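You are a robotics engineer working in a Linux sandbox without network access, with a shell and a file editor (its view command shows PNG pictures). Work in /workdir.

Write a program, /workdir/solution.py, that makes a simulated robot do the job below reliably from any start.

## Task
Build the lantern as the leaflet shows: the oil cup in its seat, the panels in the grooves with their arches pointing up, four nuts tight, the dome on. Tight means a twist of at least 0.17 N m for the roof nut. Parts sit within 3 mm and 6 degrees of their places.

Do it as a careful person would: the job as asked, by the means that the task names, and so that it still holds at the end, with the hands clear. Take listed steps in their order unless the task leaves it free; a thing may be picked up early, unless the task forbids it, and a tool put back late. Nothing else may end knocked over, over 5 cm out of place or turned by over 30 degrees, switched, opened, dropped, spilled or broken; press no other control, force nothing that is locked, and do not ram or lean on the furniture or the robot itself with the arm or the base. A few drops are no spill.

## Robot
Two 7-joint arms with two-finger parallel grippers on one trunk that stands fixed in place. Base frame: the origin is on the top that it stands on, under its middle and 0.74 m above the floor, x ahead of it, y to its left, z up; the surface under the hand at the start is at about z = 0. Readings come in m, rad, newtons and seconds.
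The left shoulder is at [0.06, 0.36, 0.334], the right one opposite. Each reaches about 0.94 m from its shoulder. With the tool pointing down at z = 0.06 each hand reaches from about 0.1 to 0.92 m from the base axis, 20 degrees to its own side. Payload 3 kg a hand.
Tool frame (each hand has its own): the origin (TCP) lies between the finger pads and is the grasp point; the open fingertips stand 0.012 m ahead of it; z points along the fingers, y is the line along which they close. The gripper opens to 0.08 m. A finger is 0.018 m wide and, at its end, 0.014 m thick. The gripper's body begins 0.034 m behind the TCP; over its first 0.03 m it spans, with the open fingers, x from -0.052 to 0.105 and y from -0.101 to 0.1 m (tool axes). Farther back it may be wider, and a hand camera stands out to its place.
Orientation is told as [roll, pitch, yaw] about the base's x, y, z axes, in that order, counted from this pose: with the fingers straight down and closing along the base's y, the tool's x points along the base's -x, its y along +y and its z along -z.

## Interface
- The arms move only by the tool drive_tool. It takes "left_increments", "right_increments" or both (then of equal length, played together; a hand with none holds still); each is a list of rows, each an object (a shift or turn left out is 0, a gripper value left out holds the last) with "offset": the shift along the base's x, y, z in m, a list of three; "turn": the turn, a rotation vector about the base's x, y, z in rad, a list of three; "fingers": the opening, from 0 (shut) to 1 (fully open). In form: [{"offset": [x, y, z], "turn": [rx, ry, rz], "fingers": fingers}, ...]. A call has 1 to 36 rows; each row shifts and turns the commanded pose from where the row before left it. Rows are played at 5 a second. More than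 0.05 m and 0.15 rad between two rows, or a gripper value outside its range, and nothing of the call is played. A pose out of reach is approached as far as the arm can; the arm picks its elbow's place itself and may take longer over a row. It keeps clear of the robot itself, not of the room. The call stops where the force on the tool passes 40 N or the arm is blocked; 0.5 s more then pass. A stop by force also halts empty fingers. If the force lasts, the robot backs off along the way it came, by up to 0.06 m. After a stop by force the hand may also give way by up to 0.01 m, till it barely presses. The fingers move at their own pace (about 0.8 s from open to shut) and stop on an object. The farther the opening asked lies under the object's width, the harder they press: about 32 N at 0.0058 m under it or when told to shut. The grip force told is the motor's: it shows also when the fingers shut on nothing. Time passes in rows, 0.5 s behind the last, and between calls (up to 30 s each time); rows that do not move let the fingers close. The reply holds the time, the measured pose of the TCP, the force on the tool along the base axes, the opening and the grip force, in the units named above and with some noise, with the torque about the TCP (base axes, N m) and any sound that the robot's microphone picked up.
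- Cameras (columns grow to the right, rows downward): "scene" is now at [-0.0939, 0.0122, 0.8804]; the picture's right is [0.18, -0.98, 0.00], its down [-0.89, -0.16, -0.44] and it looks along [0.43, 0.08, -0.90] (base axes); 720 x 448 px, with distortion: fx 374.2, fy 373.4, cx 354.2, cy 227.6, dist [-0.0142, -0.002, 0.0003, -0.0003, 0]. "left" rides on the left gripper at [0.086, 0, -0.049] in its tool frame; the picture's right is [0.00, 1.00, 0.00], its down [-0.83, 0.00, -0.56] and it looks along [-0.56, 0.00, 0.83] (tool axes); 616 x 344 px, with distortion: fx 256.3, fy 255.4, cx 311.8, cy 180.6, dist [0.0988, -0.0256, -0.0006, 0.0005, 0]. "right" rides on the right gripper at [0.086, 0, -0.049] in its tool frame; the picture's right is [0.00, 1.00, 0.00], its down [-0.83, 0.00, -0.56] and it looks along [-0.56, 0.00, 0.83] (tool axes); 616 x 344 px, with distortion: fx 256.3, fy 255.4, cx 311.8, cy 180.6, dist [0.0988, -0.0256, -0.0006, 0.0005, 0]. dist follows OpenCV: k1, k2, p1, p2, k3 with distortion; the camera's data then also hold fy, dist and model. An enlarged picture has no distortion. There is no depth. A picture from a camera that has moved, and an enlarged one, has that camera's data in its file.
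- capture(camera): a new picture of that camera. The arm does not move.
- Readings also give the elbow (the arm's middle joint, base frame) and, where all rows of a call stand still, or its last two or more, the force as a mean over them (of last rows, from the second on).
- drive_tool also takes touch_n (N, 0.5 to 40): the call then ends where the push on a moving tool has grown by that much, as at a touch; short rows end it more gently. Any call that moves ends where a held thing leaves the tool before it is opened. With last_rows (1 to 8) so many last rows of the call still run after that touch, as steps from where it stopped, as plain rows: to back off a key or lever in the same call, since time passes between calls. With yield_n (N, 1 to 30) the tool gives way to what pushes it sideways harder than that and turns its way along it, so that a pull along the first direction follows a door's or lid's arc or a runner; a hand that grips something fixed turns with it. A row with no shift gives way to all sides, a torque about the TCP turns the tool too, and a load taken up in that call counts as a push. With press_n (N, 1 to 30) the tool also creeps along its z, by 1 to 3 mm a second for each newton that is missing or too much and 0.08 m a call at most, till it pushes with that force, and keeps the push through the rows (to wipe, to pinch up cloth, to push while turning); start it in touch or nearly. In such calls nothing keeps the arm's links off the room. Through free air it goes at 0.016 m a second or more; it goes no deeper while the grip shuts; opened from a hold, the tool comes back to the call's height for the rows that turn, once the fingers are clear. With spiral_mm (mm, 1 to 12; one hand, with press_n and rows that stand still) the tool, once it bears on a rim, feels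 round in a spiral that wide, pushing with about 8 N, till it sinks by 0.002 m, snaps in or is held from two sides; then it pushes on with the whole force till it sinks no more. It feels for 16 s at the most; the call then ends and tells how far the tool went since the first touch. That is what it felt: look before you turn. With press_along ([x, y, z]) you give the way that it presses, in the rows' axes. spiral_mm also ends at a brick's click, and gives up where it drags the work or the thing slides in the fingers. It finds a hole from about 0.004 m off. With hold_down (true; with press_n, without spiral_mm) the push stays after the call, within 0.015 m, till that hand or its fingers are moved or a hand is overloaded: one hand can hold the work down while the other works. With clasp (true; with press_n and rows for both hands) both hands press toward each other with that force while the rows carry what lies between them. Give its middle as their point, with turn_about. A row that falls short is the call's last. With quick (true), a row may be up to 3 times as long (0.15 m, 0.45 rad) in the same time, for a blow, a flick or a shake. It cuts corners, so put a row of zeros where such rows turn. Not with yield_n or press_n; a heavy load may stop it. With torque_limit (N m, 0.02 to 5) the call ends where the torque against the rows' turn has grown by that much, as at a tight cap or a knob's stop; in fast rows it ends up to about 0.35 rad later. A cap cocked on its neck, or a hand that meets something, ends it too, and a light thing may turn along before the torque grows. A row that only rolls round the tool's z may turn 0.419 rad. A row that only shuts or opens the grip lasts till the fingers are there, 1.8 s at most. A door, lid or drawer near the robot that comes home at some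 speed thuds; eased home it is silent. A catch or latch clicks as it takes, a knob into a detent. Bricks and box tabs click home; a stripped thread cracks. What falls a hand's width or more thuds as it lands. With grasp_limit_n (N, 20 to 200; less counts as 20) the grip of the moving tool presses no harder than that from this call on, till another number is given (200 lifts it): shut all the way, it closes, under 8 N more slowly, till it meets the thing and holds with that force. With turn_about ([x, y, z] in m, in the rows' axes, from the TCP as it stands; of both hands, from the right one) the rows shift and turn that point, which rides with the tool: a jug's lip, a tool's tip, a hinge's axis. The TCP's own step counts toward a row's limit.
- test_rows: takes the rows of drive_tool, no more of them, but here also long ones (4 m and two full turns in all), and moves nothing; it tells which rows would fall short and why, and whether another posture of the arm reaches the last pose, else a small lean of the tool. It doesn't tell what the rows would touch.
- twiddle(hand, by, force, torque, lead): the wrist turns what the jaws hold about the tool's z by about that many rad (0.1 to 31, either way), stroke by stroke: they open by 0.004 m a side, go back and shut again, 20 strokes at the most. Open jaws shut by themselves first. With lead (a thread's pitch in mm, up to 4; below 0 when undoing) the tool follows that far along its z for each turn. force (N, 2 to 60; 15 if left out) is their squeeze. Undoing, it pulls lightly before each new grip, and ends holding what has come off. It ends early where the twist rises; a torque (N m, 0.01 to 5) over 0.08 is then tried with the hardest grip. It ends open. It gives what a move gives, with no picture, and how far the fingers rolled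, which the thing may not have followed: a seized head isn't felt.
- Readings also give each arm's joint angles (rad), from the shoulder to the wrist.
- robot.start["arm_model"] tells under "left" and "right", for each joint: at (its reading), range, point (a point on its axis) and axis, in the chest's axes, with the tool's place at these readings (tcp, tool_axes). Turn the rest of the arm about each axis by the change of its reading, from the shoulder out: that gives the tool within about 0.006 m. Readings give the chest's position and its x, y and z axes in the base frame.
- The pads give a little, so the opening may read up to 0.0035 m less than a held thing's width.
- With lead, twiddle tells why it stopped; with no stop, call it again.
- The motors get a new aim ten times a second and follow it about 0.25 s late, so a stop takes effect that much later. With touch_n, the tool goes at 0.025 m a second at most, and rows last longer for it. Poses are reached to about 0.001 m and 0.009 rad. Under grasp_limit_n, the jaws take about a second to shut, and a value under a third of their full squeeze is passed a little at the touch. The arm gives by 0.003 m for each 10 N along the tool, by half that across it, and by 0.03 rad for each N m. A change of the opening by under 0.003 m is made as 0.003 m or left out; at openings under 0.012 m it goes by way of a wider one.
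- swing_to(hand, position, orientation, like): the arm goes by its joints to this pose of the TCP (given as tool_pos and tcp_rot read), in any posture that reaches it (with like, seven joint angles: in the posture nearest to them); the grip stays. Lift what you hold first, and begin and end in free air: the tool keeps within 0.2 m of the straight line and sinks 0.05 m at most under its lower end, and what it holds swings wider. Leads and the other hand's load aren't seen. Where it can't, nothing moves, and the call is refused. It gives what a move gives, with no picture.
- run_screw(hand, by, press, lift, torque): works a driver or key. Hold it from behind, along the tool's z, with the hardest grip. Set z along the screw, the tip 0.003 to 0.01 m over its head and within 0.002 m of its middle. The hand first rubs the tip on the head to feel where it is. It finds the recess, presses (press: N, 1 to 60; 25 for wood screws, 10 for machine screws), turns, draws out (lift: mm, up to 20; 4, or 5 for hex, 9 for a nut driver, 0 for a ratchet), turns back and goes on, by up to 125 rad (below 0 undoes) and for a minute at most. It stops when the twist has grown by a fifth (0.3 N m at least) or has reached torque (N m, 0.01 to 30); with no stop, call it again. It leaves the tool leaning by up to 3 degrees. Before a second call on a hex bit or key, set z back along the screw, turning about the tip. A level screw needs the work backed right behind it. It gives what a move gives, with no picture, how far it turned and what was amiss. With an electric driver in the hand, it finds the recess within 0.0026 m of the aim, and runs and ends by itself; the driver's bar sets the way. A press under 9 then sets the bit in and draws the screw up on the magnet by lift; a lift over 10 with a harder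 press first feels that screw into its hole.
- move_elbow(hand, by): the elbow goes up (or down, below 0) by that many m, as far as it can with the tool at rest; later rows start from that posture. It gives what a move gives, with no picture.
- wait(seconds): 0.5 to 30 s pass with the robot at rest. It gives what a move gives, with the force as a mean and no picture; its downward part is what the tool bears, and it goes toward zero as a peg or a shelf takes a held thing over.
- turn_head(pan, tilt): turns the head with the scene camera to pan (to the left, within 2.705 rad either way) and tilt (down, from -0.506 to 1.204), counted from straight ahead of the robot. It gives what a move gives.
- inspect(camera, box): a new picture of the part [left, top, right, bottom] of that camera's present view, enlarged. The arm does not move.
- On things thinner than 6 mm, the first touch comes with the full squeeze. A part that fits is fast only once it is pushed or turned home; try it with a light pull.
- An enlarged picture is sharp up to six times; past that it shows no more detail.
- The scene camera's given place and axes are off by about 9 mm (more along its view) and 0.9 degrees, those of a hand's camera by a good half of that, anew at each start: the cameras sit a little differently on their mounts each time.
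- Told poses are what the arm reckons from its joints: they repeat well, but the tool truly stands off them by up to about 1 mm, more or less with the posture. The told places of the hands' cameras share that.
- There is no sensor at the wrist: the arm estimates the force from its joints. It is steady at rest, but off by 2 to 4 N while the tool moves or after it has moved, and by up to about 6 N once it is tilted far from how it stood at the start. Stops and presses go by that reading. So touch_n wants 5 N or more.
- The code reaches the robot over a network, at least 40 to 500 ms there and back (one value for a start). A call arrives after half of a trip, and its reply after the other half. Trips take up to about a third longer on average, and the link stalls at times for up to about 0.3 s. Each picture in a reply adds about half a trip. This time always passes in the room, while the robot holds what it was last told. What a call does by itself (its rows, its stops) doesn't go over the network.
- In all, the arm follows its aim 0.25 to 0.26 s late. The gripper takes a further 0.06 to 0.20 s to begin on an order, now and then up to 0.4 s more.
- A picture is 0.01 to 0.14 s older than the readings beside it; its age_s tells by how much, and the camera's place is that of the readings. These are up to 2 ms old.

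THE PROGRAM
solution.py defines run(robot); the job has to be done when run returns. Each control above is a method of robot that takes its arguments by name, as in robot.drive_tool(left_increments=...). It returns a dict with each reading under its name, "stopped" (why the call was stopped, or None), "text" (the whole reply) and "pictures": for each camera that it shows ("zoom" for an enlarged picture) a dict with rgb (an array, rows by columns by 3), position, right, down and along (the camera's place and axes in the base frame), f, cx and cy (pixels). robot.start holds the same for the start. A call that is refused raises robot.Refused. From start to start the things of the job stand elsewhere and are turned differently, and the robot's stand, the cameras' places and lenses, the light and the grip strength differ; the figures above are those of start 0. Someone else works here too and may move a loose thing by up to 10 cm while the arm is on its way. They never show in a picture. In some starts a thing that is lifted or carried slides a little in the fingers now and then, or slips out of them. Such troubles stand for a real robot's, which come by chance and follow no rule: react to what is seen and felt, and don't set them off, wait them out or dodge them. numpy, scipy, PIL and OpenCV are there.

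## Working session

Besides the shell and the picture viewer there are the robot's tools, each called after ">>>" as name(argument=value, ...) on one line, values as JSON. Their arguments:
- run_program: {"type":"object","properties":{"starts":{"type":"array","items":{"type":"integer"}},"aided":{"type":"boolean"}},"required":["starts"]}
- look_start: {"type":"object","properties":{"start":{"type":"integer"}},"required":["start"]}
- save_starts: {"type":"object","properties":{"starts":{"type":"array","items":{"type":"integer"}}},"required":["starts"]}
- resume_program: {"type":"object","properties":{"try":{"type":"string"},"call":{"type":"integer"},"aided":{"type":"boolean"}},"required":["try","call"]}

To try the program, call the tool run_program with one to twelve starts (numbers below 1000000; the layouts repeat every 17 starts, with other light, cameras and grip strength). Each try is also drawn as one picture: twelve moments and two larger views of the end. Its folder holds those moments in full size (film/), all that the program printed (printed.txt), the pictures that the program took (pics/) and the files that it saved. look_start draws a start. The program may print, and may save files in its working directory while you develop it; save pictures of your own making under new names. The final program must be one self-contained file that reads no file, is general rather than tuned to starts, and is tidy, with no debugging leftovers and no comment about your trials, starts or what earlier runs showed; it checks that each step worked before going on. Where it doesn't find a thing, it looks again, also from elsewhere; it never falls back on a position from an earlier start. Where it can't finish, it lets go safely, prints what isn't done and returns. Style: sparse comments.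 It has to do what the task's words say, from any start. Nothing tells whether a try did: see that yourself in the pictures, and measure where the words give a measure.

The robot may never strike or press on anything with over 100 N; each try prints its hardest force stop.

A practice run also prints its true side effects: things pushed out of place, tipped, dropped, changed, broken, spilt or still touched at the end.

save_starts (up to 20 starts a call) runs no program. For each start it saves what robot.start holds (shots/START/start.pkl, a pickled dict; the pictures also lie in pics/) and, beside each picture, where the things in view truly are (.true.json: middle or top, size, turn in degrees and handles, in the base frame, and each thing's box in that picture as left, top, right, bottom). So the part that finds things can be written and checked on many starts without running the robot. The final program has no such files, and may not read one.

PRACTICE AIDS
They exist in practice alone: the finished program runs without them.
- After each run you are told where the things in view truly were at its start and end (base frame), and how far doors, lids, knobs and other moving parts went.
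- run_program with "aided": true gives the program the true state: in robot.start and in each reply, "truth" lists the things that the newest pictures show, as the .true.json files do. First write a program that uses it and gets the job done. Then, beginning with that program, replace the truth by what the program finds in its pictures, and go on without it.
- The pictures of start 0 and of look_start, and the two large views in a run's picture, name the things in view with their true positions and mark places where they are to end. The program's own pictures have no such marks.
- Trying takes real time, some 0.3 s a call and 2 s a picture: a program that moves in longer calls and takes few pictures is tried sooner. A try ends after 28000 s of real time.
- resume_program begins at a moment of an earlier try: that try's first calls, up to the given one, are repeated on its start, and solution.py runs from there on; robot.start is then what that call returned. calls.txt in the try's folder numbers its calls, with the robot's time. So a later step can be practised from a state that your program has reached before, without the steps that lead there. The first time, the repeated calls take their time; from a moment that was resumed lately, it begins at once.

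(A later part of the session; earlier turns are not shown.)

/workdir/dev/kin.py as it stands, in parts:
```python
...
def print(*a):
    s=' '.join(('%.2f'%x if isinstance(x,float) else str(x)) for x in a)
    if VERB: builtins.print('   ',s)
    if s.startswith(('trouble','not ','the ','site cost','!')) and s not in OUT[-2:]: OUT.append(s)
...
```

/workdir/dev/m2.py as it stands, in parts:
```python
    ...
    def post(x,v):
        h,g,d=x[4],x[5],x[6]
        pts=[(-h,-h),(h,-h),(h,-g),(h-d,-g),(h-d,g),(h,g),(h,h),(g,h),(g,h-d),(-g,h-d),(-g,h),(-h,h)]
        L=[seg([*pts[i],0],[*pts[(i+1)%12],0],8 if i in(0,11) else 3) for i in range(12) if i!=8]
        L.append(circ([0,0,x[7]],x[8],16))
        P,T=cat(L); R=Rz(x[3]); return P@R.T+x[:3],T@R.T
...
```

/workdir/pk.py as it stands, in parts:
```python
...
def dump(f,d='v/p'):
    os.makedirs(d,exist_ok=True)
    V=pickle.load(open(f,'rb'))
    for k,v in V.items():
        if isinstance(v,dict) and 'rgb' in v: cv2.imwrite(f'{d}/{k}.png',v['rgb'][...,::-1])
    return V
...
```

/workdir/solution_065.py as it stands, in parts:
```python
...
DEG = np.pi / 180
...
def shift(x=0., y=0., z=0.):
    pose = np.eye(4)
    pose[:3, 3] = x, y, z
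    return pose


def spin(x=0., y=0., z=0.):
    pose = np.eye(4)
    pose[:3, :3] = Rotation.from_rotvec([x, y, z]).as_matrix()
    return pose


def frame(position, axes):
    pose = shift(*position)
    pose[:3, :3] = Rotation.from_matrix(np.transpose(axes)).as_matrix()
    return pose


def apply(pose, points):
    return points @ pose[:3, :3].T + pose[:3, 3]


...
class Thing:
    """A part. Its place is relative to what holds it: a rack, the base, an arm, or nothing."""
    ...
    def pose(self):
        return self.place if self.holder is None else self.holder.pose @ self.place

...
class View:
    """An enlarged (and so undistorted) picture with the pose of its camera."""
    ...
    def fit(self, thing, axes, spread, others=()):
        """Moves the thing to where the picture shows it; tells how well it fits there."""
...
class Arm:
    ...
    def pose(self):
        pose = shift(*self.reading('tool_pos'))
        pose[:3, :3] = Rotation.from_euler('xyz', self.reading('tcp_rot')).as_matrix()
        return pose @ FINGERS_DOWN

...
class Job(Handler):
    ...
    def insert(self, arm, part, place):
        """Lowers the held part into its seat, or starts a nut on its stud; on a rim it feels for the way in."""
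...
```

View /workdir/runs/065_start231/film.png

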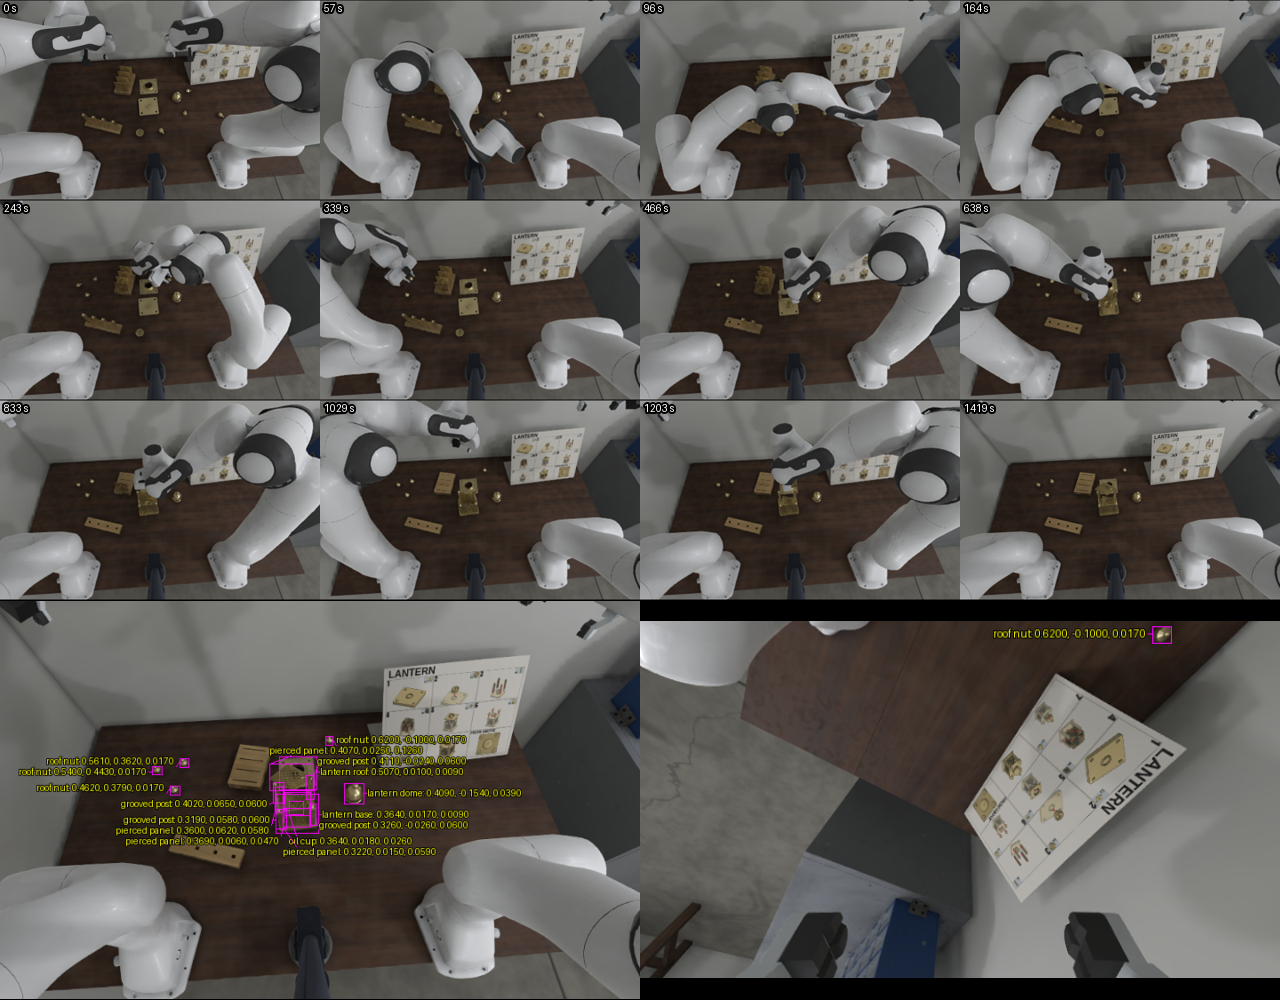

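```bash
cd /workdir && grep -n 'NOTCH_EDGES\|RACKED\b\|GROOVE_TOPS' src/*.py | cut -c1-170 | head -30; sed -n 1,135p src/b_shapes.py
```

```text
src/b_shapes.py:82:RACKED = {'post rack': ('post', [shift(x * MM, 0, 6 * MM) for x in (-78, -26, 26, 78)]),
src/b_shapes.py:92:GROOVE_TOPS = MM * np.array([(5, 0, 103), (0, 5, 103)])
src/b_shapes.py:93:NOTCH_EDGES = MM * np.array([[(4.3, y, 103), (6.4, y, 103)] for y in (-1.8, 1.8)])
src/b_shapes.py:128:        if kind in RACKED:
src/b_shapes.py:129:            content, slots = RACKED[kind]
src/c_vision.py:393:        points, ways = view.dots(apply(post.pose @ side, NOTCH_EDGES), 100)
src/e_cell.py:133:        yield from (other.pose[:3, 3] for other in self.things if other.load or other.kind in RACKED)
src/f_job.py:190:            arm.barred += [arm.pose] * (thing.kind in RACKED)
src/g_job.py:133:            a, b = (min(apply(post.pose, GROOVE_TOPS), key=lambda top: norm(top - pose[:3, 3])) for post in guides)
src/g_job.py:385:        berths = [(rack, slot) for rack in self.racks if RACKED[rack.kind][0] == part.kind
src/g_job.py:386:                  for slot in vacant(RACKED[rack.kind][1], rack, part)]


# ---------------------------------------------------------------- shapes (given in mm)

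def circle(count=24):
    angle = np.arange(count) * 2 * np.pi / count
    return np.c_[np.cos(angle), np.sin(angle)] * 2 / (1 + np.cos(np.pi / count))


def oblong(x=1., y=1., corner=0.):
    """Outline with these half widths and rounded corners."""
    steps = np.linspace(0, np.pi / 2, 5) if corner else np.zeros(1)
    signs = (1, 1), (-1, 1), (-1, -1), (1, -1)
    return np.array([(sx * (x - corner) + corner * np.cos(a), sy * (y - corner) + corner * np.sin(a))
                     for k, (sx, sy) in enumerate(signs) for a in steps + k * np.pi / 2])


def slab(outline, low, high, place=SAME):
    return outline, [(0, low), (1, low), (1, high), (0, high)], place


def pit(outline, size, top, depth, x, y):
    return outline, [(1.2 * size, top), (size, top), (size, top - depth)], shift(x * MM, y * MM)


class Shape:
    """Edges and convex pieces of lofts: outlines scaled along a profile of (scale, z)."""

    def __init__(self, *lofts, bulk=(), rounded=False):
        edges, self.pieces = [], []
        for outline, profile, place in lofts:
            rings = apply(place, MM * np.array([np.c_[outline * s, [z] * len(outline)] for s, z in profile]))
            ahead = np.roll(rings, -1, 1)
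            faces = unit(np.cross((ahead - rings)[1:] + (ahead - rings)[:-1], np.diff(rings, axis=0)))
            edges.append(np.stack([rings[1:-1], ahead[1:-1], faces[:-1], faces[1:]], 2))
            edges.append(np.stack([rings[:-1], rings[1:], faces, np.roll(faces, 1, 1)], 2))
            self.pieces += [np.vstack(rings[k:k + 2]) for k in range(len(profile) - 1)
                            if profile[k + 1][1] > profile[k][1]]
        self.edges = np.vstack([part.reshape(-1, 4, 3) for part in edges])
        self.sharp = (np.sum(self.edges[:, 2] * self.edges[:, 3], 1) < np.cos(33 * DEG)) & (not rounded)
        self.planes = [np.unique(ConvexHull(piece).equations.round(6), axis=0) for piece in self.pieces]
        self.points = np.vstack([np.empty((0, 3)), *self.pieces])
        # Rounded boxes for collision checks: half widths, corner radius, bottom, top.
        self.bulk = MM * np.array(bulk, float).reshape(-1, 5)


CORNERS = [(-41, -41), (41, -41), (41, 41), (-41, 41)]
GROOVED = np.array([(-7, -7), (7, -7), (7, -1.8), (3.3, -1.8), (3.3, 1.8), (7, 1.8), (7, 7), (1.8, 7),
                    (1.8, 3.3), (-1.8, 3.3), (-1.8, 7), (-7, 7)])
PANE = np.array([(-35, 0), (35, 0), (37, 4), (37, 91), (-37, 91), (-37, 4)])
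DIAMOND = np.array([(4, 0), (0, 4), (-4, 0), (0, -4)])
FOOT = oblong(), [(0, 0), (2.85, 0), (4.35, 1.5), (4.35, 11)], SAME
STUD = circle(16), [(3, 103), (3, 114), (2, 115), (0, 115)], SAME
SHAPES = {
    'base': Shape(slab(oblong(55, 55, 6.4), 2.5, 13),
                  (circle(), [(14.7, 13), (14.7, 18), (12.4, 18), (12.4, 13)], SAME),
                  *[pit(oblong(), 4.75, 13, 10, *corner) for corner in CORNERS],
                  bulk=[(55, 55, 7, 0, 13), (15, 15, 15, 0, 18)]),
    'cup': Shape((circle(), [(0, 0), (8.5, 0), (10.9, 1.6), (10.9, 7.2), (18.7, 13.9), (20, 26.4), (17.7, 26.4),
                             (17, 15)], SAME), bulk=[(20, 20, 20, 0, 30)]),
    'post': Shape(FOOT, slab(GROOVED, 11, 103), STUD, bulk=[(7, 7, 0, 0, 103), (3, 3, 3, 0, 115)]),
    'post ends': Shape(FOOT, STUD),
    'piercings': Shape(*[(DIAMOND, [(1.2, 1.2), (1, 1.2), (1, -1.2), (1.2, -1.2)],
                          shift(6.06 * MM * column, 0, (80 - 8.37 * row) * MM) @ spin(x=90 * DEG))
                         for row, aside in ((6, 4), (7, 3), (8, 2), (8, 4)) for column in (-aside, aside)]),
    'panel': Shape(slab(PANE, -1.2, 1.2, spin(x=90 * DEG)), bulk=[(37, 2, 0, 0, 91)]),
    'roof': Shape(slab(oblong(55, 55, 6.4), 0, 3.2),
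                  (circle(32), [(33, 3.2), (27, 9.2), (27, 17.7), (24.8, 17.7), (24.8, 9)], SAME),
                  *[pit(circle(12), 3.85, 3.2, 3, *corner) for corner in CORNERS],
                  bulk=[(55, 55, 7, 0, 3), (27, 27, 27, 0, 18)]),
    'nut': Shape((circle(), [(0, 0), (8.6, 0), (8.6, 3), (12.3, 5), (12.2, 17), (4.7, 25), (4.7, 28),
                             (0.5, 34), (0, 34)], SAME), bulk=[(12.5, 12.5, 12.5, 0, 33.5)], rounded=True),
    'dome': Shape((circle(), [(0, 0), (23, 0), (23, 7), (27.3, 7), (27.3, 9), (25, 10.5), (27.9, 18), (28.6, 23),
                              (27.6, 28.5), (20.8, 40), (17.4, 44), (5, 52.5), (5, 54), (7.5, 57), (7.5, 66), (2, 70),
                              (0.6, 78), (0, 78)], SAME),
                  bulk=[(28.5, 28.5, 28.5, 0, 45), (8, 8, 8, 0, 78)], rounded=True),
    'post rack': Shape(slab(oblong(100, 25), 0, 17), bulk=[(100, 25, 0, 0, 17)]),
    'panel rack': Shape(slab(oblong(50, 75), 0, 22), bulk=[(50, 75, 0, 0, 22)]),
    'leaflet': Shape(slab(np.array([(0, 0), (193, 0), (96.5, 265)]), 0, 420, spin(x=90 * DEG))),
    'finger': Shape(slab(oblong(9.5, 7.5), -8, 12, shift(y=7 * MM)), slab(oblong(11, 11), -36, -8, shift(y=17 * MM))),
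}
RACKED = {'post rack': ('post', [shift(x * MM, 0, 6 * MM) for x in (-78, -26, 26, 78)]),
          'panel rack': ('panel', [shift(0, y * MM, 6 * MM) for y in (-60, -20, 20, 60)])}
# Where the parts belong in the base's frame.
PLACES = {'cup': [shift(z=13 * MM) @ yaw for yaw in turns(24)],
          'post': [side @ shift(-41 * MM, -41 * MM, 2 * MM) for side in turns(4)],
          'panel': [side @ shift(0, -41 * MM, 13 * MM) @ flip for side in turns(4) for flip in turns(2)],
          'roof': [shift(z=105 * MM) @ yaw for yaw in turns(4)],
          'nut': [side @ shift(-41 * MM, -41 * MM, 108 * MM) @ yaw for side in turns(4) for yaw in turns(24)],
          'dome': [shift(z=116 * MM) @ yaw for yaw in turns(24)]}
LEANS = np.array([spin(x, y) for x, y in product(np.linspace(-0.24, 0.24, 25), repeat=2)])
GROOVE_TOPS = MM * np.array([(5, 0, 103), (0, 5, 103)])
NOTCH_EDGES = MM * np.array([[(4.3, y, 103), (6.4, y, 103)] for y in (-1.8, 1.8)])
LANTERN = 0.055, 0.055, 0, 0, 0.145
ROUND = 'cup', 'nut', 'dome'


def grounded(kind, pose):
    """The same attitude of a part, standing on the table over the origin."""
    points = apply(pose, SHAPES[kind].points)
    return shift(*-(points.min(0) + points.max(0))[:2] / 2, -points[:, 2].min()) @ pose


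# The attitudes that a part can rest in on the table; the first is the one it is laid down in.
RESTS = {kind: [grounded(kind, spin(y=tilt * DEG) @ spin(z=(kind == 'panel') * np.pi / 2)) for tilt in tilts]
         for kind, tilts in (('cup', (56, 0, 180)), ('post', (90, 0)), ('panel', (90,)), ('roof', (0, 180, 160)),
                             ('nut', (93, 0, 123)), ('dome', (100, 0)))}
LYING = {kind: rests[0] for kind, rests in RESTS.items() if kind != 'roof'}
# The turns about its axis after which a part is taken for the same.
SPINS = {'post': turns(4), 'panel': turns(2), 'roof': turns(4), **dict.fromkeys(ROUND, turns(24))}
# What tells a part's head from its foot, and the turns that leave the rest of it much the same.
MARKS = {'post': ('post ends', [shift(z=0.057) @ spin(y=angle) @ shift(z=-0.057) for angle in (0, np.pi)]),
         'panel': ('piercings', [shift(z=0.0455) @ spin(y=angle) @ shift(z=-0.0455) for angle in (0, np.pi)])}
# Edges of a pad of the open hand in the tool frame; they tell how the camera sits on its mount.
PAD_EDGES = MM * np.array([
    (7.8, 49.5, 11.6, 7.5, 41.1, 11.7), (9.8, 49.1, 8, 9.7, 49.2, -3),
    (9.2, 47.6, -5.5, -1.8, 47.7, -5.5), (-2.5, 40, 12.8, -6.3, 39.9, 11.7),
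    (-7.5, 39.9, 9.6, -8.1, 40, 6.2), (-7.7, 39.8, 0.6, -7.7, 39.9, -4.4),
    (-7.6, 47.5, -5.1, -7.5, 42, -5)]).reshape(-1, 2, 3)


class Thing:
    """A part. Its place is relative to what holds it: a rack, the base, an arm, or nothing."""

    def __init__(self, kind, place=SAME, holder=None):
        self.kind, self.shape, self.load, self.holder = kind, SHAPES[kind], [], None
        self.attach(holder, place)
        if kind in RACKED:
            content, slots = RACKED[kind]
            for slot in slots:
                Thing(content, slot, self)

    @property
    def pose(self):
        return self.place if self.holder is None else self.holder.pose @ self.place
```

```bash
cd /workdir && head -c 600 runs/065_start231/calls.txt; echo; awk '$2>=380 && $2<=640' runs/065_start231/calls.txt | head -3; ls runs/065_start231/pics | head -8; ls runs/065_start231/pics | grep -c zoom.png; grep -n 'def look' -A32 src/d_arm.py | cut -d- -f2- | head -60
```

```text
1 1.2 s drive_tool
2 2.8 s swing_to
3 4.6 s swing_to
4 5.4 s drive_tool
5 5.5 s inspect
6 6.6 s drive_tool
7 6.8 s inspect
8 7.2 s inspect
9 7.5 s inspect
10 9.2 s inspect
11 10.7 s inspect
12 11.8 s inspect
13 13.5 s inspect
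14 14.3 s inspect
15 14.6 s inspect
16 14.9 s inspect
17 15.8 s inspect
18 16.4 s inspect
19 19.4 s swing_to
20 19.6 s inspect
21 19.9 s inspect
22 21.2 s inspect
23 22.0 s inspect
24 25.5 s swing_to
25 25.6 s inspect
26 50.6 s swing_to
27 52.8 s swing_to
28 54.8 s swing_to
29 54.9 s inspect
30 56.5 s drive_tool
31 56.7 s inspect
32 57.8 s drive_tool
33 59.7 s drive_tool

228 380.5 s drive_tool
229 381.4 s drive_tool
230 382.2 s drive_tool
000_left.json
000_left.png
000_right.json
000_right.png
000_scene.json
000_scene.png
006_zoom.json
006_zoom.png
184
135:    def look(self, points=None, margin=0.01):
        """A picture enlarged round the points, or of the whole view."""
        size = np.array(self.lens['rgb'].shape[1::-1])
        low, high = np.zeros(2), size
        if points is not None:
            local = apply(inv(self.pose @ self.eye), points)
            depth = np.maximum(local[:, 2:], 0.02)
            flat = np.vstack([local[:, :2] - margin, local[:, :2] + margin]) / np.vstack([depth, depth])
            pixels = flat * self.lens['f'] + [self.lens['cx'], self.lens['cy']]
            low, high = np.clip([pixels.min(0), pixels.max(0)], 0, size)
            half = size / 2 * np.clip(np.max((high - low) / size), 1 / 6, 1)
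            middle = np.clip((low + high) / 2, half, size - half)
            low, high = middle - half, middle + half
        box = [int(round(edge)) for edge in (*low, *high)]
        picture = self.cell.call('inspect', camera=self.name, box=box)['pictures']['zoom']
        view = View(picture, self.pose @ self.eye)
        view.wood = self.wood
        view.fingers = [Thing('finger', self.pose @ side @ shift(y=self.opening / 2)) for side in turns(2)]
        return view

    def calibrate(self):
        """Finds how the camera sits on its mount from its view of the open fingers."""
        self.grip(0.08)
        edges = np.vstack([PAD_EDGES, PAD_EDGES * [1, -1, 1]])
        for _ in range(3):
            view = self.look(apply(self.pose, edges).reshape(-1, 3), 0.016)
            axes = frame(self.pose[:3, 3], view.pose[:3, :3].T)
            for spread in np.outer([1, 1 / 2, 1 / 3], [0.01, 0.01, 0.018, 0.03, 0.03, 0.03]):
                move, support = view.align(*view.dots(apply(self.pose, edges), 500), axes, spread)
                view.pose = inv(move) @ view.pose
            if support > 0.85:
                self.eye = inv(self.pose) @ view.pose
                return
```

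```bash
cd /workdir && python3 - <<'E'
import glob,os
for s in (231,229):
    r=f'runs/065_start{s}'
    pics=sorted(int(os.path.basename(p).split('_')[0]) for p in glob.glob(r+'/pics/*_zoom.png'))
    calls=[l.split() for l in open(r+'/calls.txt') if 'inspect' in l]
    print(s,len(pics),len(calls))
    print(' '.join(f'{p}:{c[0]}@{float(c[1]):.0f}' for p,c in zip(pics,calls) if 360<float(c[1])<(640 if s==231 else 800)))
E
sed -n 20,128p src/e_cell.py
```

```text
231 184 184
246:213@361 248:215@362 256:223@375 260:226@378 261:227@379 269:235@388 274:239@398 276:241@399 286:251@412 289:254@417 290:255@418 299:263@427 302:266@433 304:268@434 311:274@443 313:276@445 323:286@458 326:289@462 327:290@463 336:298@472 340:302@479 342:304@481 353:314@494 356:317@498 357:318@500 365:326@508 370:330@518 372:332@520 381:341@534 384:344@538 385:345@540 394:353@548 398:357@555 400:359@556 409:368@568 412:371@572 413:372@573 423:381@584 426:384@591 428:386@592 437:395@604 441:398@607 442:399@608 457:414@626 461:418@634
229 171 171
195:163@373 200:168@383 206:173@394 208:175@397 218:184@414 223:189@424 229:194@438 231:196@440 237:202@451 240:205@455 243:208@461 246:210@465 249:213@473 252:216@480 254:218@484 257:220@506 259:222@509 268:231@525 274:236@535 277:239@544 279:241@546 289:250@562 294:255@573 297:258@580 299:260@582 309:269@599 314:274@609 317:277@617 319:279@620 329:288@636 332:291@640 333:292@642 341:300@652 344:302@658 346:304@661 355:313@676 358:316@681 359:317@683 368:325@695 370:327@700 372:329@703 381:338@719 384:341@724 385:342@726 394:350@738 397:353@746 399:355@749 410:366@769 414:369@774 415:370@776 423:378@788 426:381@797 428:383@800

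    def call(self, name, **arguments):
        try:
            reply = getattr(self.robot, name)(**arguments)
        except self.robot.Refused as refusal:
            raise Trouble(f'{name} was refused: {refusal}')
        self.readings.update(reply)
        return reply

    def other(self, arm):
        return self.arms[arm is self.arms[0]]

    def standing(self):
        """All parts whose place is known and that are not in a hand."""
        return [member for thing in self.things if thing.holder is None and thing not in self.missing
                for member in thing.family()]

    def known(self):
        return self.standing() + [thing for arm in self.arms for thing in arm.load]

    def boxes(self, spare=()):
        return self.fixtures + [box for thing in self.standing() if thing not in spare for box in thing.boxes()]

    def survey(self, things):
        """Raises both arms, calibrates their cameras, maps the room and finds the things."""
        self.things, self.missing = list(things), list(things)
        lift = [{'offset': [-0.01, 0, 0.04]}] * 3
        self.call('drive_tool', left_increments=lift, right_increments=lift)
        for arm in self.arms:
            arm.swing(REST)
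        for arm in self.arms:
            arm.calibrate()
        for roll in (0, -np.pi / 2):
            for arm in self.arms:
                arm.park(roll)
                view = arm.look()
                pixels = view.project(self.grid)
                seen = view.shows(pixels) & (norm(self.grid - view.pose[:3, 3], axis=2) < 1.25)
                columns, rows = pixels[seen].round().astype(int).T
                if not roll:
                    x, y, _ = self.grid[seen].T
                    arm.wood = view.wood = np.median(view.tints()[rows, columns][(x < 0.45) & (abs(y) < 0.45)], 0)
                self.bare[seen] |= grow(grow(np.logical_or(*view.masks()), -2), 2)[rows, columns]
                self.scan(arm, view)
        self.map_room()
        if self.missing:
            self.find()

    def map_room(self):
        """Puts walls at the table's far and left edges, and the leaflet where the table is covered."""
        _, labels, stats, _ = cv2.connectedComponentsWithStats(grow(self.bare, -4).astype(np.uint8))
        table = grow(labels == 1 + np.argmax(stats[1:, 4]), 4)
        xs, ys = self.grid[0, :, 0], self.grid[:, 0, 1]
        self.far, (self.right, self.left) = xs[table.sum(0) > 40].max(), ys[table.sum(1) > 40][[0, -1]]
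        self.fixtures = [(shift(self.far + 0.995), (1, 3, 0, -1, 3)), (shift(y=self.left + 1), (3, 1, 0, -1, 3)),
                         (shift(-0.01), (0.06, 0.05, 0.05, 0, 0.9)), (SAME, (0.07, 0.07, 0.07, 0, 0.03))]
        x, y = self.grid[..., 0], self.grid[..., 1]
        covered = ~table & (x > 0.3) & (x < self.far - 0.02) & (y > self.right + 0.02) & (y < self.left - 0.03)
        count, labels, stats, _ = cv2.connectedComponentsWithStats(grow(covered, -5).astype(np.uint8))
        if count > 1:
            covered &= grow(labels == 1 + np.argmax(stats[1:, 4]), 10)
            rows = np.flatnonzero(covered.sum(1) > 3)
            front = np.c_[xs[covered[rows].argmax(1)], ys[rows]]
            near = front[front[:, 1] > front[-1, 1] - 0.3].astype(np.float32)
            dx, dy, x0, y0 = cv2.fitLine(near, cv2.DIST_L1, 0, 1e-3, 1e-3).ravel()
            corner = shift(x0 + (front[-1, 1] - y0) * dx / dy, front[-1, 1]) @ spin(z=-np.arctan(dx / dy))
            self.leaflet = [Thing('leaflet', corner)]
            self.fixtures += [(corner @ shift(0.097, -0.22), (0.102 - 0.024 * k, 0.228, 0, 0, 0.068 * (k + 1)))
                              for k in range(4)]

    def scan(self, arm, view):
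        """Looks closely at each blob of the view that no known part explains."""
        for bounds, middle, area in list(view.blobs(self.known())):
            spot = view.ground(middle, 0.015)
            remote = spot[0] < 0 or norm(spot - view.pose[:3, 3]) > 1.1
            if remote or not self.missing or not view.shows(bounds, 1).all():
                continue
            corners = np.stack(np.meshgrid(*bounds.T), -1).reshape(-1, 2)
            close = arm.look(view.ground(corners, 0.015), 0.025)
            aim = close.project(spot)
            for _ in range(3):
                blobs = [blob for blob in close.blobs(self.known()) if close.shows(blob[0], 1).all()]
                found = blobs and self.missing and close.identify(
                    min(blobs, key=lambda blob: norm(blob[1] - aim))[1], self.missing, self.known())
                if not found:
                    break
                thing, pose = found
                thing.move(pose)
                self.missing.remove(thing)

    def overviews(self, rolls):
        for roll in rolls:
            for arm in self.arms:
                self.other(arm).park()
                arm.park(roll)
                yield arm, arm.look()

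    def find(self):
        """Looks from above, all round, for the things that are missing."""
        for arm, view in self.overviews(ROLLS):
            self.scan(arm, view)
            if not self.missing:
                return

    def clues(self, thing):
        """Places to look for a part at: unexplained blobs, where it was last, where it may be hidden."""
        last = cloud([thing]).mean(0)
        for rolls in (ROLLS[:2], ROLLS[2:]):
            spots = [view.ground(middle, 0.01) for _, view in self.overviews(rolls)
```

```bash
cd /workdir && python3 - <<'E'
import cv2,numpy as np
L=[]
for s,ids in ((231,(276,304,311,313,342,372)),(229,(246,254,257,259,279,299))):
    for a in ids:
        im=cv2.imread(f'runs/065_start{s}/pics/{a:03d}_zoom.png'); cv2.putText(im,f'{s}:{a}',(3,14),0,.5,(0,255,255)); L.append(im)
cv2.imwrite('v/a.png',np.vstack([np.hstack(L[i:i+3]) for i in range(0,len(L),3)]))
print(L[0].shape)
E
```

```text
(346, 616, 3)
```

View /workdir/v/a.png

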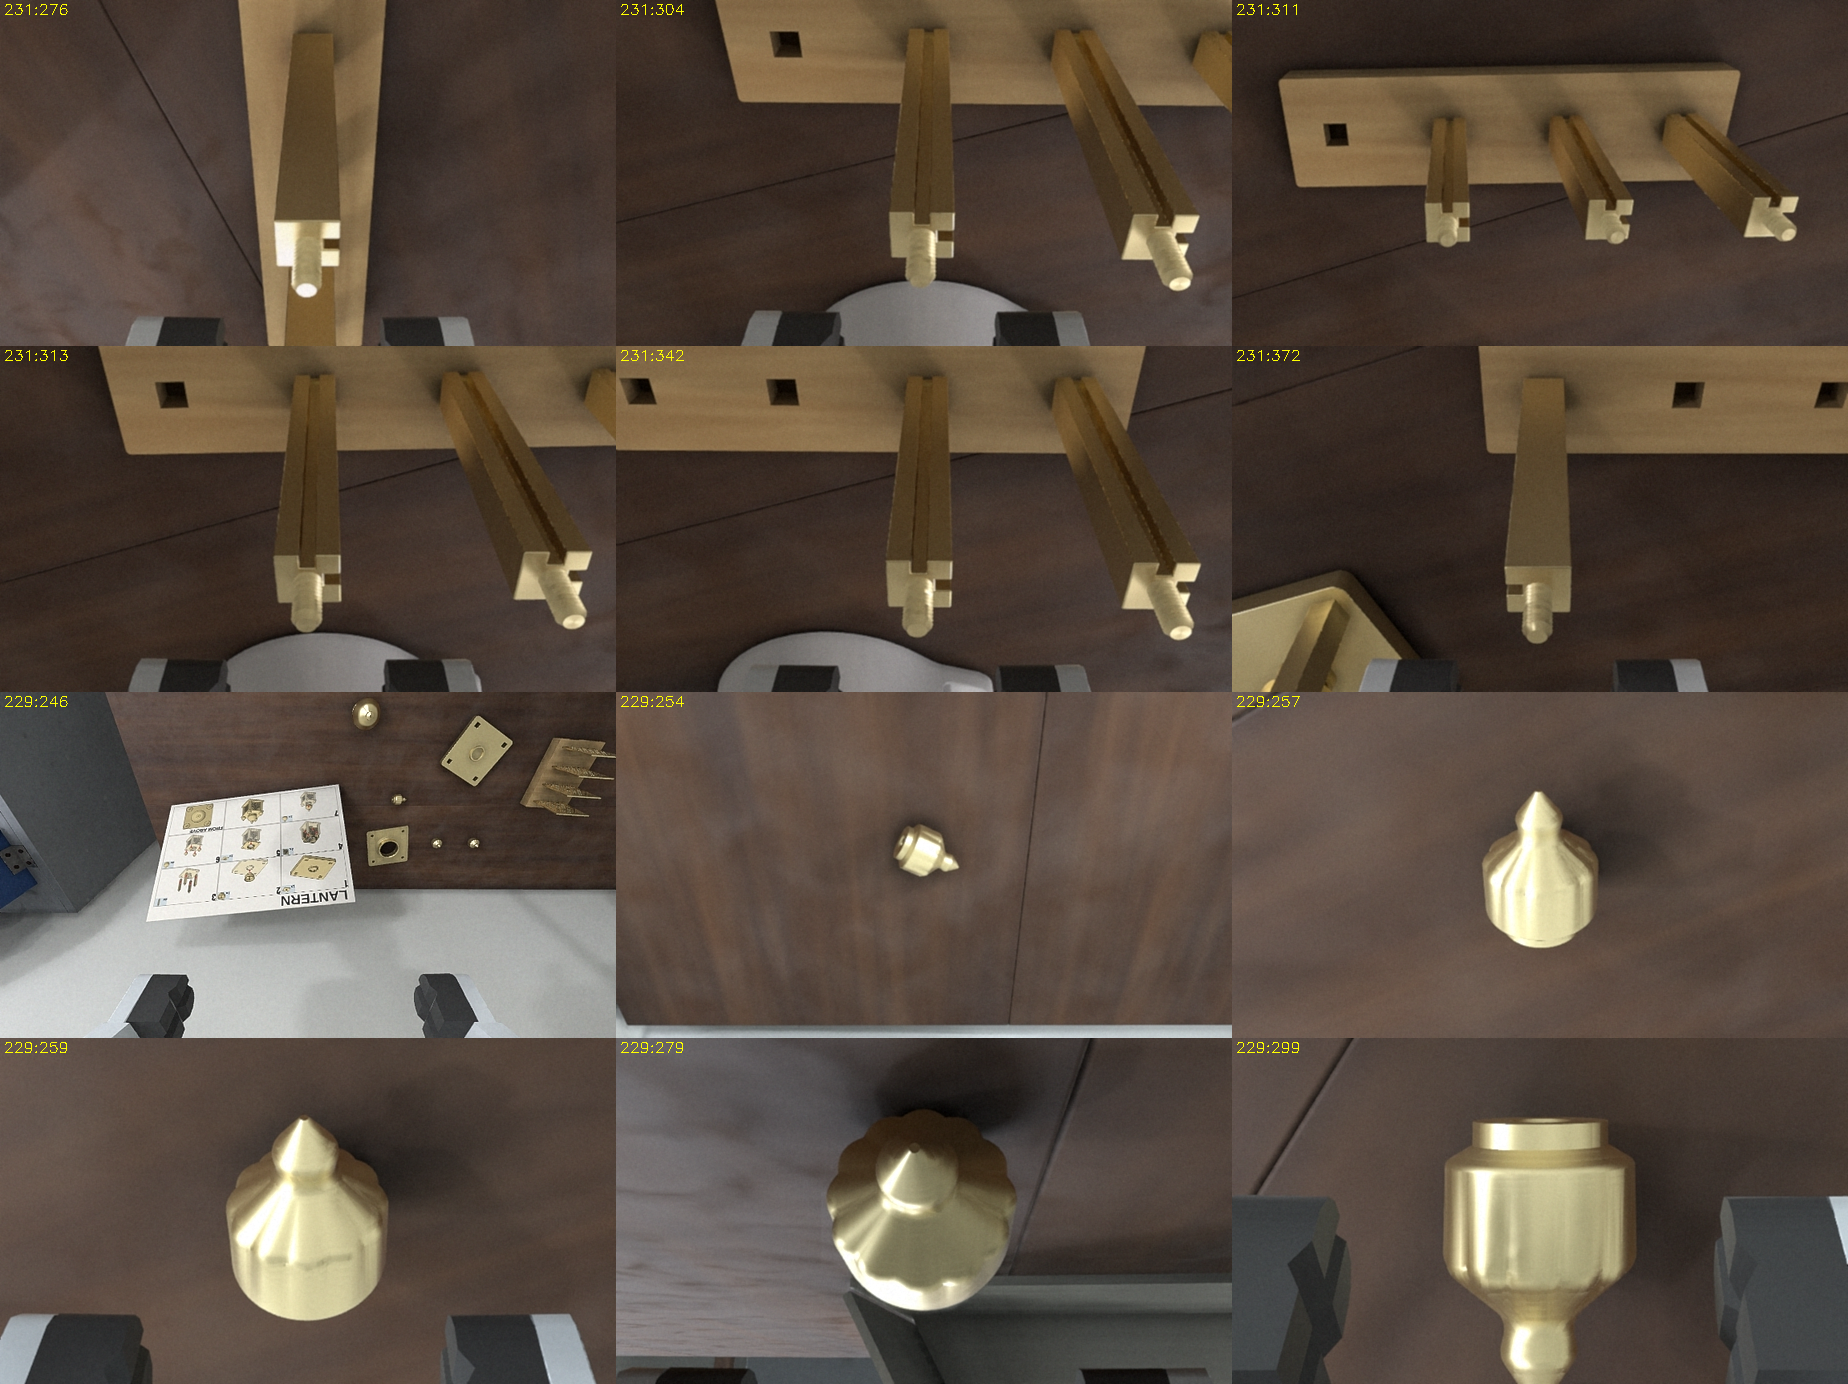

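```bash
cd /workdir && sed -n 1,215p src/c_vision.py; cat runs/065_start231/pics/304_zoom.json | tr -d ' \n' | cut -c1-500
```

```text
# ---------------------------------------------------------------- vision

def blur(image, sigma):
    return cv2.GaussianBlur(image, (0, 0), sigma)


def grow(mask, pixels):
    size = 2 * int(abs(pixels)) + 1
    disc = cv2.getStructuringElement(cv2.MORPH_ELLIPSE, (size, size))
    return (cv2.dilate if pixels > 0 else cv2.erode)(mask.astype(np.uint8), disc) > 0


def spread_over(sizes, count):
    """Even samples of pieces of these sizes: each one's piece, and how far along it it lies."""
    marks = (np.arange(count) + 0.5) * sizes.sum() / max(count, 1)
    index, part = np.divmod(np.interp(marks, np.r_[0, np.cumsum(sizes)], np.arange(len(sizes) + 1)), 1)
    return index.astype(int), part


class View:
    """An enlarged (and so undistorted) picture with the pose of its camera."""

    def __init__(self, picture, pose):
        self.pose, self.focal = pose, picture['f']
        self.centre = np.array([picture['cx'], picture['cy']]) - 0.5
        self.size = np.array(picture['rgb'].shape[1::-1])
        self.rgb = picture['rgb'].astype(np.float32)
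        self.image = np.sqrt(blur(self.rgb, 0.8) + 8)
        self.fingers, self.wood, self.grains = [], np.zeros(2), {}

    def project(self, points):
        local = (points - self.pose[:3, 3]) @ self.pose[:3, :3]
        return local[..., :2] / np.maximum(local[..., 2:], 0.01) * self.focal + self.centre

    def ground(self, pixels, z=0.):
        rays = np.insert((pixels - self.centre) / self.focal, 2, 1, -1) @ self.pose[:3, :3].T
        return self.pose[:3, 3] + rays * (z - self.pose[2, 3]) / np.minimum(rays[..., 2:], -1e-3)

    def shows(self, pixels, border=4):
        return np.all((pixels > border) & (pixels < self.size - 1 - border), -1)

    def scale(self, point):
        """Pixels to the metre at that point."""
        return self.focal / max((point - self.pose[:3, 3]) @ self.pose[:3, 2], 0.01)

    def outline(self, things, scale=1., pad=0):
        """Mask of what the things cover."""
        mask = np.zeros(np.round(self.size[::-1] * scale).astype(int) + 2 * pad, np.uint8)
        for thing in things:
            pose = thing.pose
            for piece in thing.shape.pieces:
                pixels = (np.clip(self.project(apply(pose, piece)), -5000, 5000) + 0.5) * scale - 0.5 + pad
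                cv2.fillConvexPoly(mask, cv2.convexHull((8 * pixels).astype(np.int32)), 1, shift=3)
        return mask > 0

    def tints(self):
        level = np.log(blur(self.rgb, 1.) + 10)
        return level[..., :2] - level[..., 1:]

    def masks(self):
        """Where the picture shows brass or pale wood, and where the dark table."""
        red, yellow = np.moveaxis(self.tints() - self.wood, 2, 0)
        brass = yellow - 0.8 * red > 0.13
        brass &= yellow > 0
        glint = self.rgb.min(2) > 200
        brass |= glint & grow(brass, 6)
        return brass, ~brass & (red > -0.13)

    def grain(self, sigma):
        """Direction of the picture's edges as cosine and sine of twice the angle."""
        if not self.grains:
            dx, dy = (cv2.Sobel(self.image, -1, *order, scale=1 / 8) for order in ((1, 0), (0, 1)))
            xx, yy, xy = (dx * dx).mean(2), (dy * dy).mean(2), (dx * dy).mean(2)
            self.grains[0] = np.dstack([xx - yy, 2 * xy]) / (xx + yy + 0.04)[..., None]
        if sigma not in self.grains:
            self.grains[sigma] = blur(self.grains[0], sigma)
        return self.grains[sigma]

    def hidden(self, points, things):
        eye, hidden = self.pose[:3, 3], np.zeros(len(points), bool)
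        for thing in things + self.fingers:
            back = inv(thing.pose)
            start, rays = apply(back, eye), (points - eye) @ back[:3, :3].T
            for planes in thing.shape.planes:
                slope = rays @ planes[:, :3].T
                cut = -(planes[:, :3] @ start + planes[:, 3] + 0.15 * MM) / np.where(slope == 0, 1e-12, slope)
                hidden |= np.where(slope < 0, cut, 0).max(1) < np.where(slope >= 0, cut, 1).min(1)
        return hidden

    def contour(self, things, others=(), count=500):
        """Points on the visible edges of the things, and the edges' directions."""
        ends = []
        for thing in things:
            pose, edges = thing.pose, thing.shape.edges
            sight = apply(inv(pose), self.pose[:3, 3]) - edges[:, 0]
            front = np.einsum('ekd,ed->ek', edges[:, 2:], sight) > 0
            ends.append(apply(pose, edges[np.where(thing.shape.sharp, front.any(1), front.sum(1) == 1), :2]))
        points, ways = self.dots(np.vstack(ends), 4 * count)
        seen = np.flatnonzero(~self.hidden(points, list(things) + list(others)))
        seen = seen[::len(seen) // count + 1]
        return points[seen], ways[seen]

    def dots(self, ends, count):
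        lengths = norm(np.diff(self.project(ends), axis=1)[:, 0], axis=1).clip(1e-6, 2000)
        index, part = spread_over(lengths, int(lengths.sum() / 2.5))
        start, end = ends[index].swapaxes(0, 1)
        points = start + part[:, None] * (end - start)
        keep = np.flatnonzero(self.shows(self.project(points)))
        keep = keep[::len(keep) // count + 1]
        return points[keep], unit(end - start)[keep]

    def motion(self, points, ways, axes, spread):
        """Pixels, edge normals and how the pixels move with each of the six freedoms."""
        pixels, local = self.project(points), apply(inv(axes), points)
        moves = [np.tile(axis, (len(points), 1)) for axis in np.eye(3)] + [np.cross(axis, local) for axis in np.eye(3)]
        rates = [(self.project(points + 1e-5 * move @ axes[:3, :3].T) - pixels) * 1e5 for move in moves]
        normals = unit(self.project(points + 1e-5 * ways) - pixels) @ [[0, -1], [1, 0]]
        return pixels, normals, np.stack(rates, 2) * spread

    def search(self, pixels, normals, rates):
        """The move within the spread that lays most of the contour on edges of its direction."""
        pixels, normals, rates = (part[::len(pixels) // 200 + 1] for part in (pixels, normals, rates))
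        twice = np.c_[normals[:, 0] ** 2 - normals[:, 1] ** 2, 2 * normals.prod(1)].astype(np.float32)
        span = np.sqrt(np.mean(np.einsum('nd,ndk->nk', normals, rates) ** 2, 0)) + 1e-9
        moves = np.vstack([np.zeros(6), RANDOM.uniform(-1, 1, (2500, 6))])
        for sigma in (6, 3, 1.5, 1):
            if sigma > 1 and sigma > span.max() / 4:
                continue
            for _ in range(2):
                spots = (pixels + (moves @ rates.reshape(-1, 6).T).reshape(len(moves), -1, 2)).astype(np.float32)
                score = np.einsum('mnd,nd->m', cv2.remap(self.grain(sigma), spots, None, cv2.INTER_LINEAR), twice)
                best = moves[np.argsort(-score * (1 - 0.02 * np.sum(moves ** 2, 1)))[:40]]
                jitter = RANDOM.normal(size=(800, 6)) * np.minimum(0.7 * sigma / span, 0.3)
                moves = np.vstack([best, np.clip(np.tile(best, (20, 1)) + jitter, -1, 1)])
        return moves[0]

    def snap(self, pixels, normals, window):
        """Distance along each normal to the picture's edge, and that edge's weight."""
        steps = np.arange(-window - 1, window + 1.1, 0.5)
        line = pixels[:, None] + steps[:, None] * normals[:, None]
        side = (normals @ [[0, 1], [-1, 0]])[:, None]
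        values = sum(cv2.remap(self.image, (line + k * side).astype(np.float32), None, cv2.INTER_LINEAR,
                               borderMode=cv2.BORDER_REPLICATE) for k in (-1.5, 0, 1.5)) / 3
        slope = np.sqrt(np.mean((values[:, 2:] - values[:, :-2]) ** 2, 2))
        before, here, after = slope[:, :-2], slope[:, 1:-1], slope[:, 2:]
        peaks = here * ((here >= before) & (here >= after))
        at = np.arange(len(pixels)), np.argmax(peaks * np.exp(-(steps[2:-2] / window) ** 2), 1)
        fine = (before - after)[at] / np.minimum((before + after - 2 * here)[at], -1e-6)
        return steps[2:-2][at[1]] + 0.25 * np.clip(fine, -1, 1), peaks[at] ** 2 / (peaks[at] ** 2 + 0.02)

    def align(self, points, ways, axes, spread, search=True):
        """The move that lays a contour on the picture, and the share of it that finds an edge.

        The spread bounds the shifts along and the turns about the given axes.
        """
        if len(points) < 30:
            return SAME, 0.
        state = self.search(*self.motion(points, ways, axes, spread)) if search else np.zeros(6)
        grain = max(1., 0.15 * MM * self.scale(points.mean(0)))
        for window in (3, 3, 2, 2, 2, 0):
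            move = axes @ shift(*(state * spread)[:3]) @ spin(*(state * spread)[3:]) @ inv(axes)
            if window:
                pixels, normals, rates = self.motion(apply(move, points), ways @ move[:3, :3].T, axes, spread)
                error, weight = self.snap(pixels, normals, window * grain)
                weight = weight * self.shows(pixels) * np.exp(-(error / (0.7 * window * grain)) ** 2)
                rows = np.einsum('nd,ndk->nk', normals, rates)
                prior = 20 * grain ** 2
                state = state + np.linalg.solve(rows.T * weight @ rows + prior * np.eye(6),
                                                rows.T @ (weight * error) - prior * state)
        return move, float(weight.mean())

    def fit(self, thing, axes, spread, others=()):
        """Moves the thing to where the picture shows it; tells how well it fits there."""
        things = [member for member in thing.family() if member is thing or thing.kind != 'panel rack']
        others = [other for other in {*others, *thing.family()} if other not in things]
        for search in (True, False):
            move, support = self.align(*self.contour(things, others), axes, np.array(spread), search)
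            thing.move(move @ thing.pose)
            axes = move @ axes
        return support

    def evidence(self, known):
        """1 where the picture shows a part that is not a known one, -1 where the table, else 0."""
        brass, table = self.masks()
        margin = 2 + 0.003 * self.scale(self.ground(self.size / 2))
        return (brass & ~grow(self.outline(known), margin)) - table.astype(np.float32) * ~self.outline(self.fingers)

    def blobs(self, known):
        """Bounds, middle and size in square metres of the unexplained things on the table."""
        evidence = self.evidence(known)
        count, labels, stats, middles = cv2.connectedComponentsWithStats(grow(evidence > 0, 1).astype(np.uint8))
        for label in 1 + np.argsort(-stats[1:, 4]):
            area = stats[label, 4] / self.scale(self.ground(middles[label], 0.015)) ** 2
            around = grow(labels == label, 6) & ~grow(labels == label, 2) if area > 2e-4 else None
            if around is not None and np.mean(evidence[around] < 0) > 0.35:
                yield np.array([stats[label, :2], stats[label, :2] + stats[label, 2:4]]), middles[label], area

    def match(self, thing, middle, evidence, scale, pad):
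        """Slides a thing over the table to where its outline covers the most of a blob."""
        centre = cloud(thing.family()).mean(0)
        for _ in range(2):
            step = self.ground(middle, centre[2]) - centre
            thing.move(shift(*step) @ thing.pose)
            centre = centre + step
            mask = self.outline(thing.family(), scale, pad)
            left, top, width, height = cv2.boundingRect(grow(mask, 3).astype(np.uint8))
            if not mask.any():
                return -np.inf
            stencil = (1.5 * mask - 0.5 * grow(mask, 3))[top:top + height, left:left + width]
            score = cv2.matchTemplate(evidence, stencil.astype(np.float32), cv2.TM_CCORR)
            rows, columns = np.indices(score.shape)
            score[np.hypot(rows - top, columns - left) > 40] = -np.inf
            _, best, _, (column, row) = cv2.minMaxLoc(score)
{"position":[0.3486,0.2663,0.1921],"right":[-0.2964,-0.955,-0.0052],"down":[-0.7905,0.2423,0.5624],"along":[-0.5359,0.1709,-0.8268],"f":533.7,"cx":318.4,"cy":109.4,"age_s":0.021}
```

```bash
cd /workdir && ls shots | tr '\n' ' '; python3 - <<'E'
import json,glob
for s in range(17):
    n=0
    for f in glob.glob(f'shots/{s}/pics/*true.json'):
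        d=json.load(open(f)); L=d if isinstance(d,list) else d.get('things',d)
        n=max(n,sum('post' in t.get('name','') and 'rack' not in t.get('name','') for t in L))
    print(s,n,end='; ')
print([t for t in L if 'post' in t['name']][0])
E
```

```text
0 1 10 11 12 13 14 15 16 2 3 4 5 6 7 8 9 0 4; 1 0; 2 4; 3 4; 4 4; 5 4; 6 1; 7 4; 8 4; 9 4; 10 4; 11 4; 12 4; 13 4; 14 4; 15 4; 16 4; {'name': 'grooved post', 'centre': [0.239, 0.421, 0.064], 'size': [0.014, 0.014, 0.115], 'yaw': -98.0, 'tilt': 0, 'foot_top_z': [0.006, 0.121]}
```

```bash
cd /workdir && cat > dev/grooveset.py <<'E'
import sys,json,glob,os,pickle,numpy as np,cv2
sys.path.insert(0,'/workdir')
import solution_065 as S
from solution_065 import *
posts={}
for s in range(17):
    best=[]
    for f in glob.glob(f'shots/{s}/pics/*true.json'):
        d=json.load(open(f)); L=d if isinstance(d,list) else d.get('things',d)
        P=[t for t in L if t['name']=='grooved post']
        if len(P)>len(best): best=P
    posts[s]=[shift(t['centre'][0],t['centre'][1],0.006)@spin(z=t['yaw']*DEG) for t in best]
    if len(best)<4: posts[s]=[]
runs=sorted(r for r in glob.glob('runs/0[3-6]*_start*') if os.path.isdir(r+'/pics'))
runs=runs[int(sys.argv[1])::2]
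out=[]
for r in runs:
    s=int(r.split('start')[1])%17
    if not posts[s]: continue
    for f in sorted(glob.glob(r+'/pics/*_zoom.json')):
        j=json.load(open(f)); pose=frame(j['position'],[j['right'],j['down'],j['along']])
        for k,T in enumerate(posts[s]):
            top=apply(T,np.array([0,0,.103])); loc=apply(inv(pose),top)
            px=loc[:2]/loc[2]*j['f']+[j['cx'],j['cy']]
            if 0<loc[2]<0.135 and abs(px[0]-308)<60 and 150<px[1]<330 and 4000>j['f']/loc[2]>2500 or 0<loc[2]<0.135 and abs(px[0]-308)<60 and 150<px[1]<330 and j['f']/loc[2]>=4000:
                rgb=cv2.imread(f[:-4]+'png')[...,::-1]
                v=View(dict(j,rgb=rgb),pose); post=Thing('post',T)
                axes=frame(top,pose[:3,:3].T)
                v.fit(post,axes,[.009,.009,.008,0,0,0],[])
                sup=v.fit(post,post.pose,[.001,.001,.002,.02,.02,.04],[])
                if sup>0.6: out.append((f,post.pose,sup))
pickle.dump(out,open(f'/tmp/gs{sys.argv[1]}.pkl','wb')); print(len(runs),len(out))
E
time (OMP_NUM_THREADS=1 python3 dev/grooveset.py 0 & OMP_NUM_THREADS=1 python3 dev/grooveset.py 1; wait)
```

```text
72 194
72 213
real	0m47.803s
user	1m22.835s
sys	0m3.639s
```

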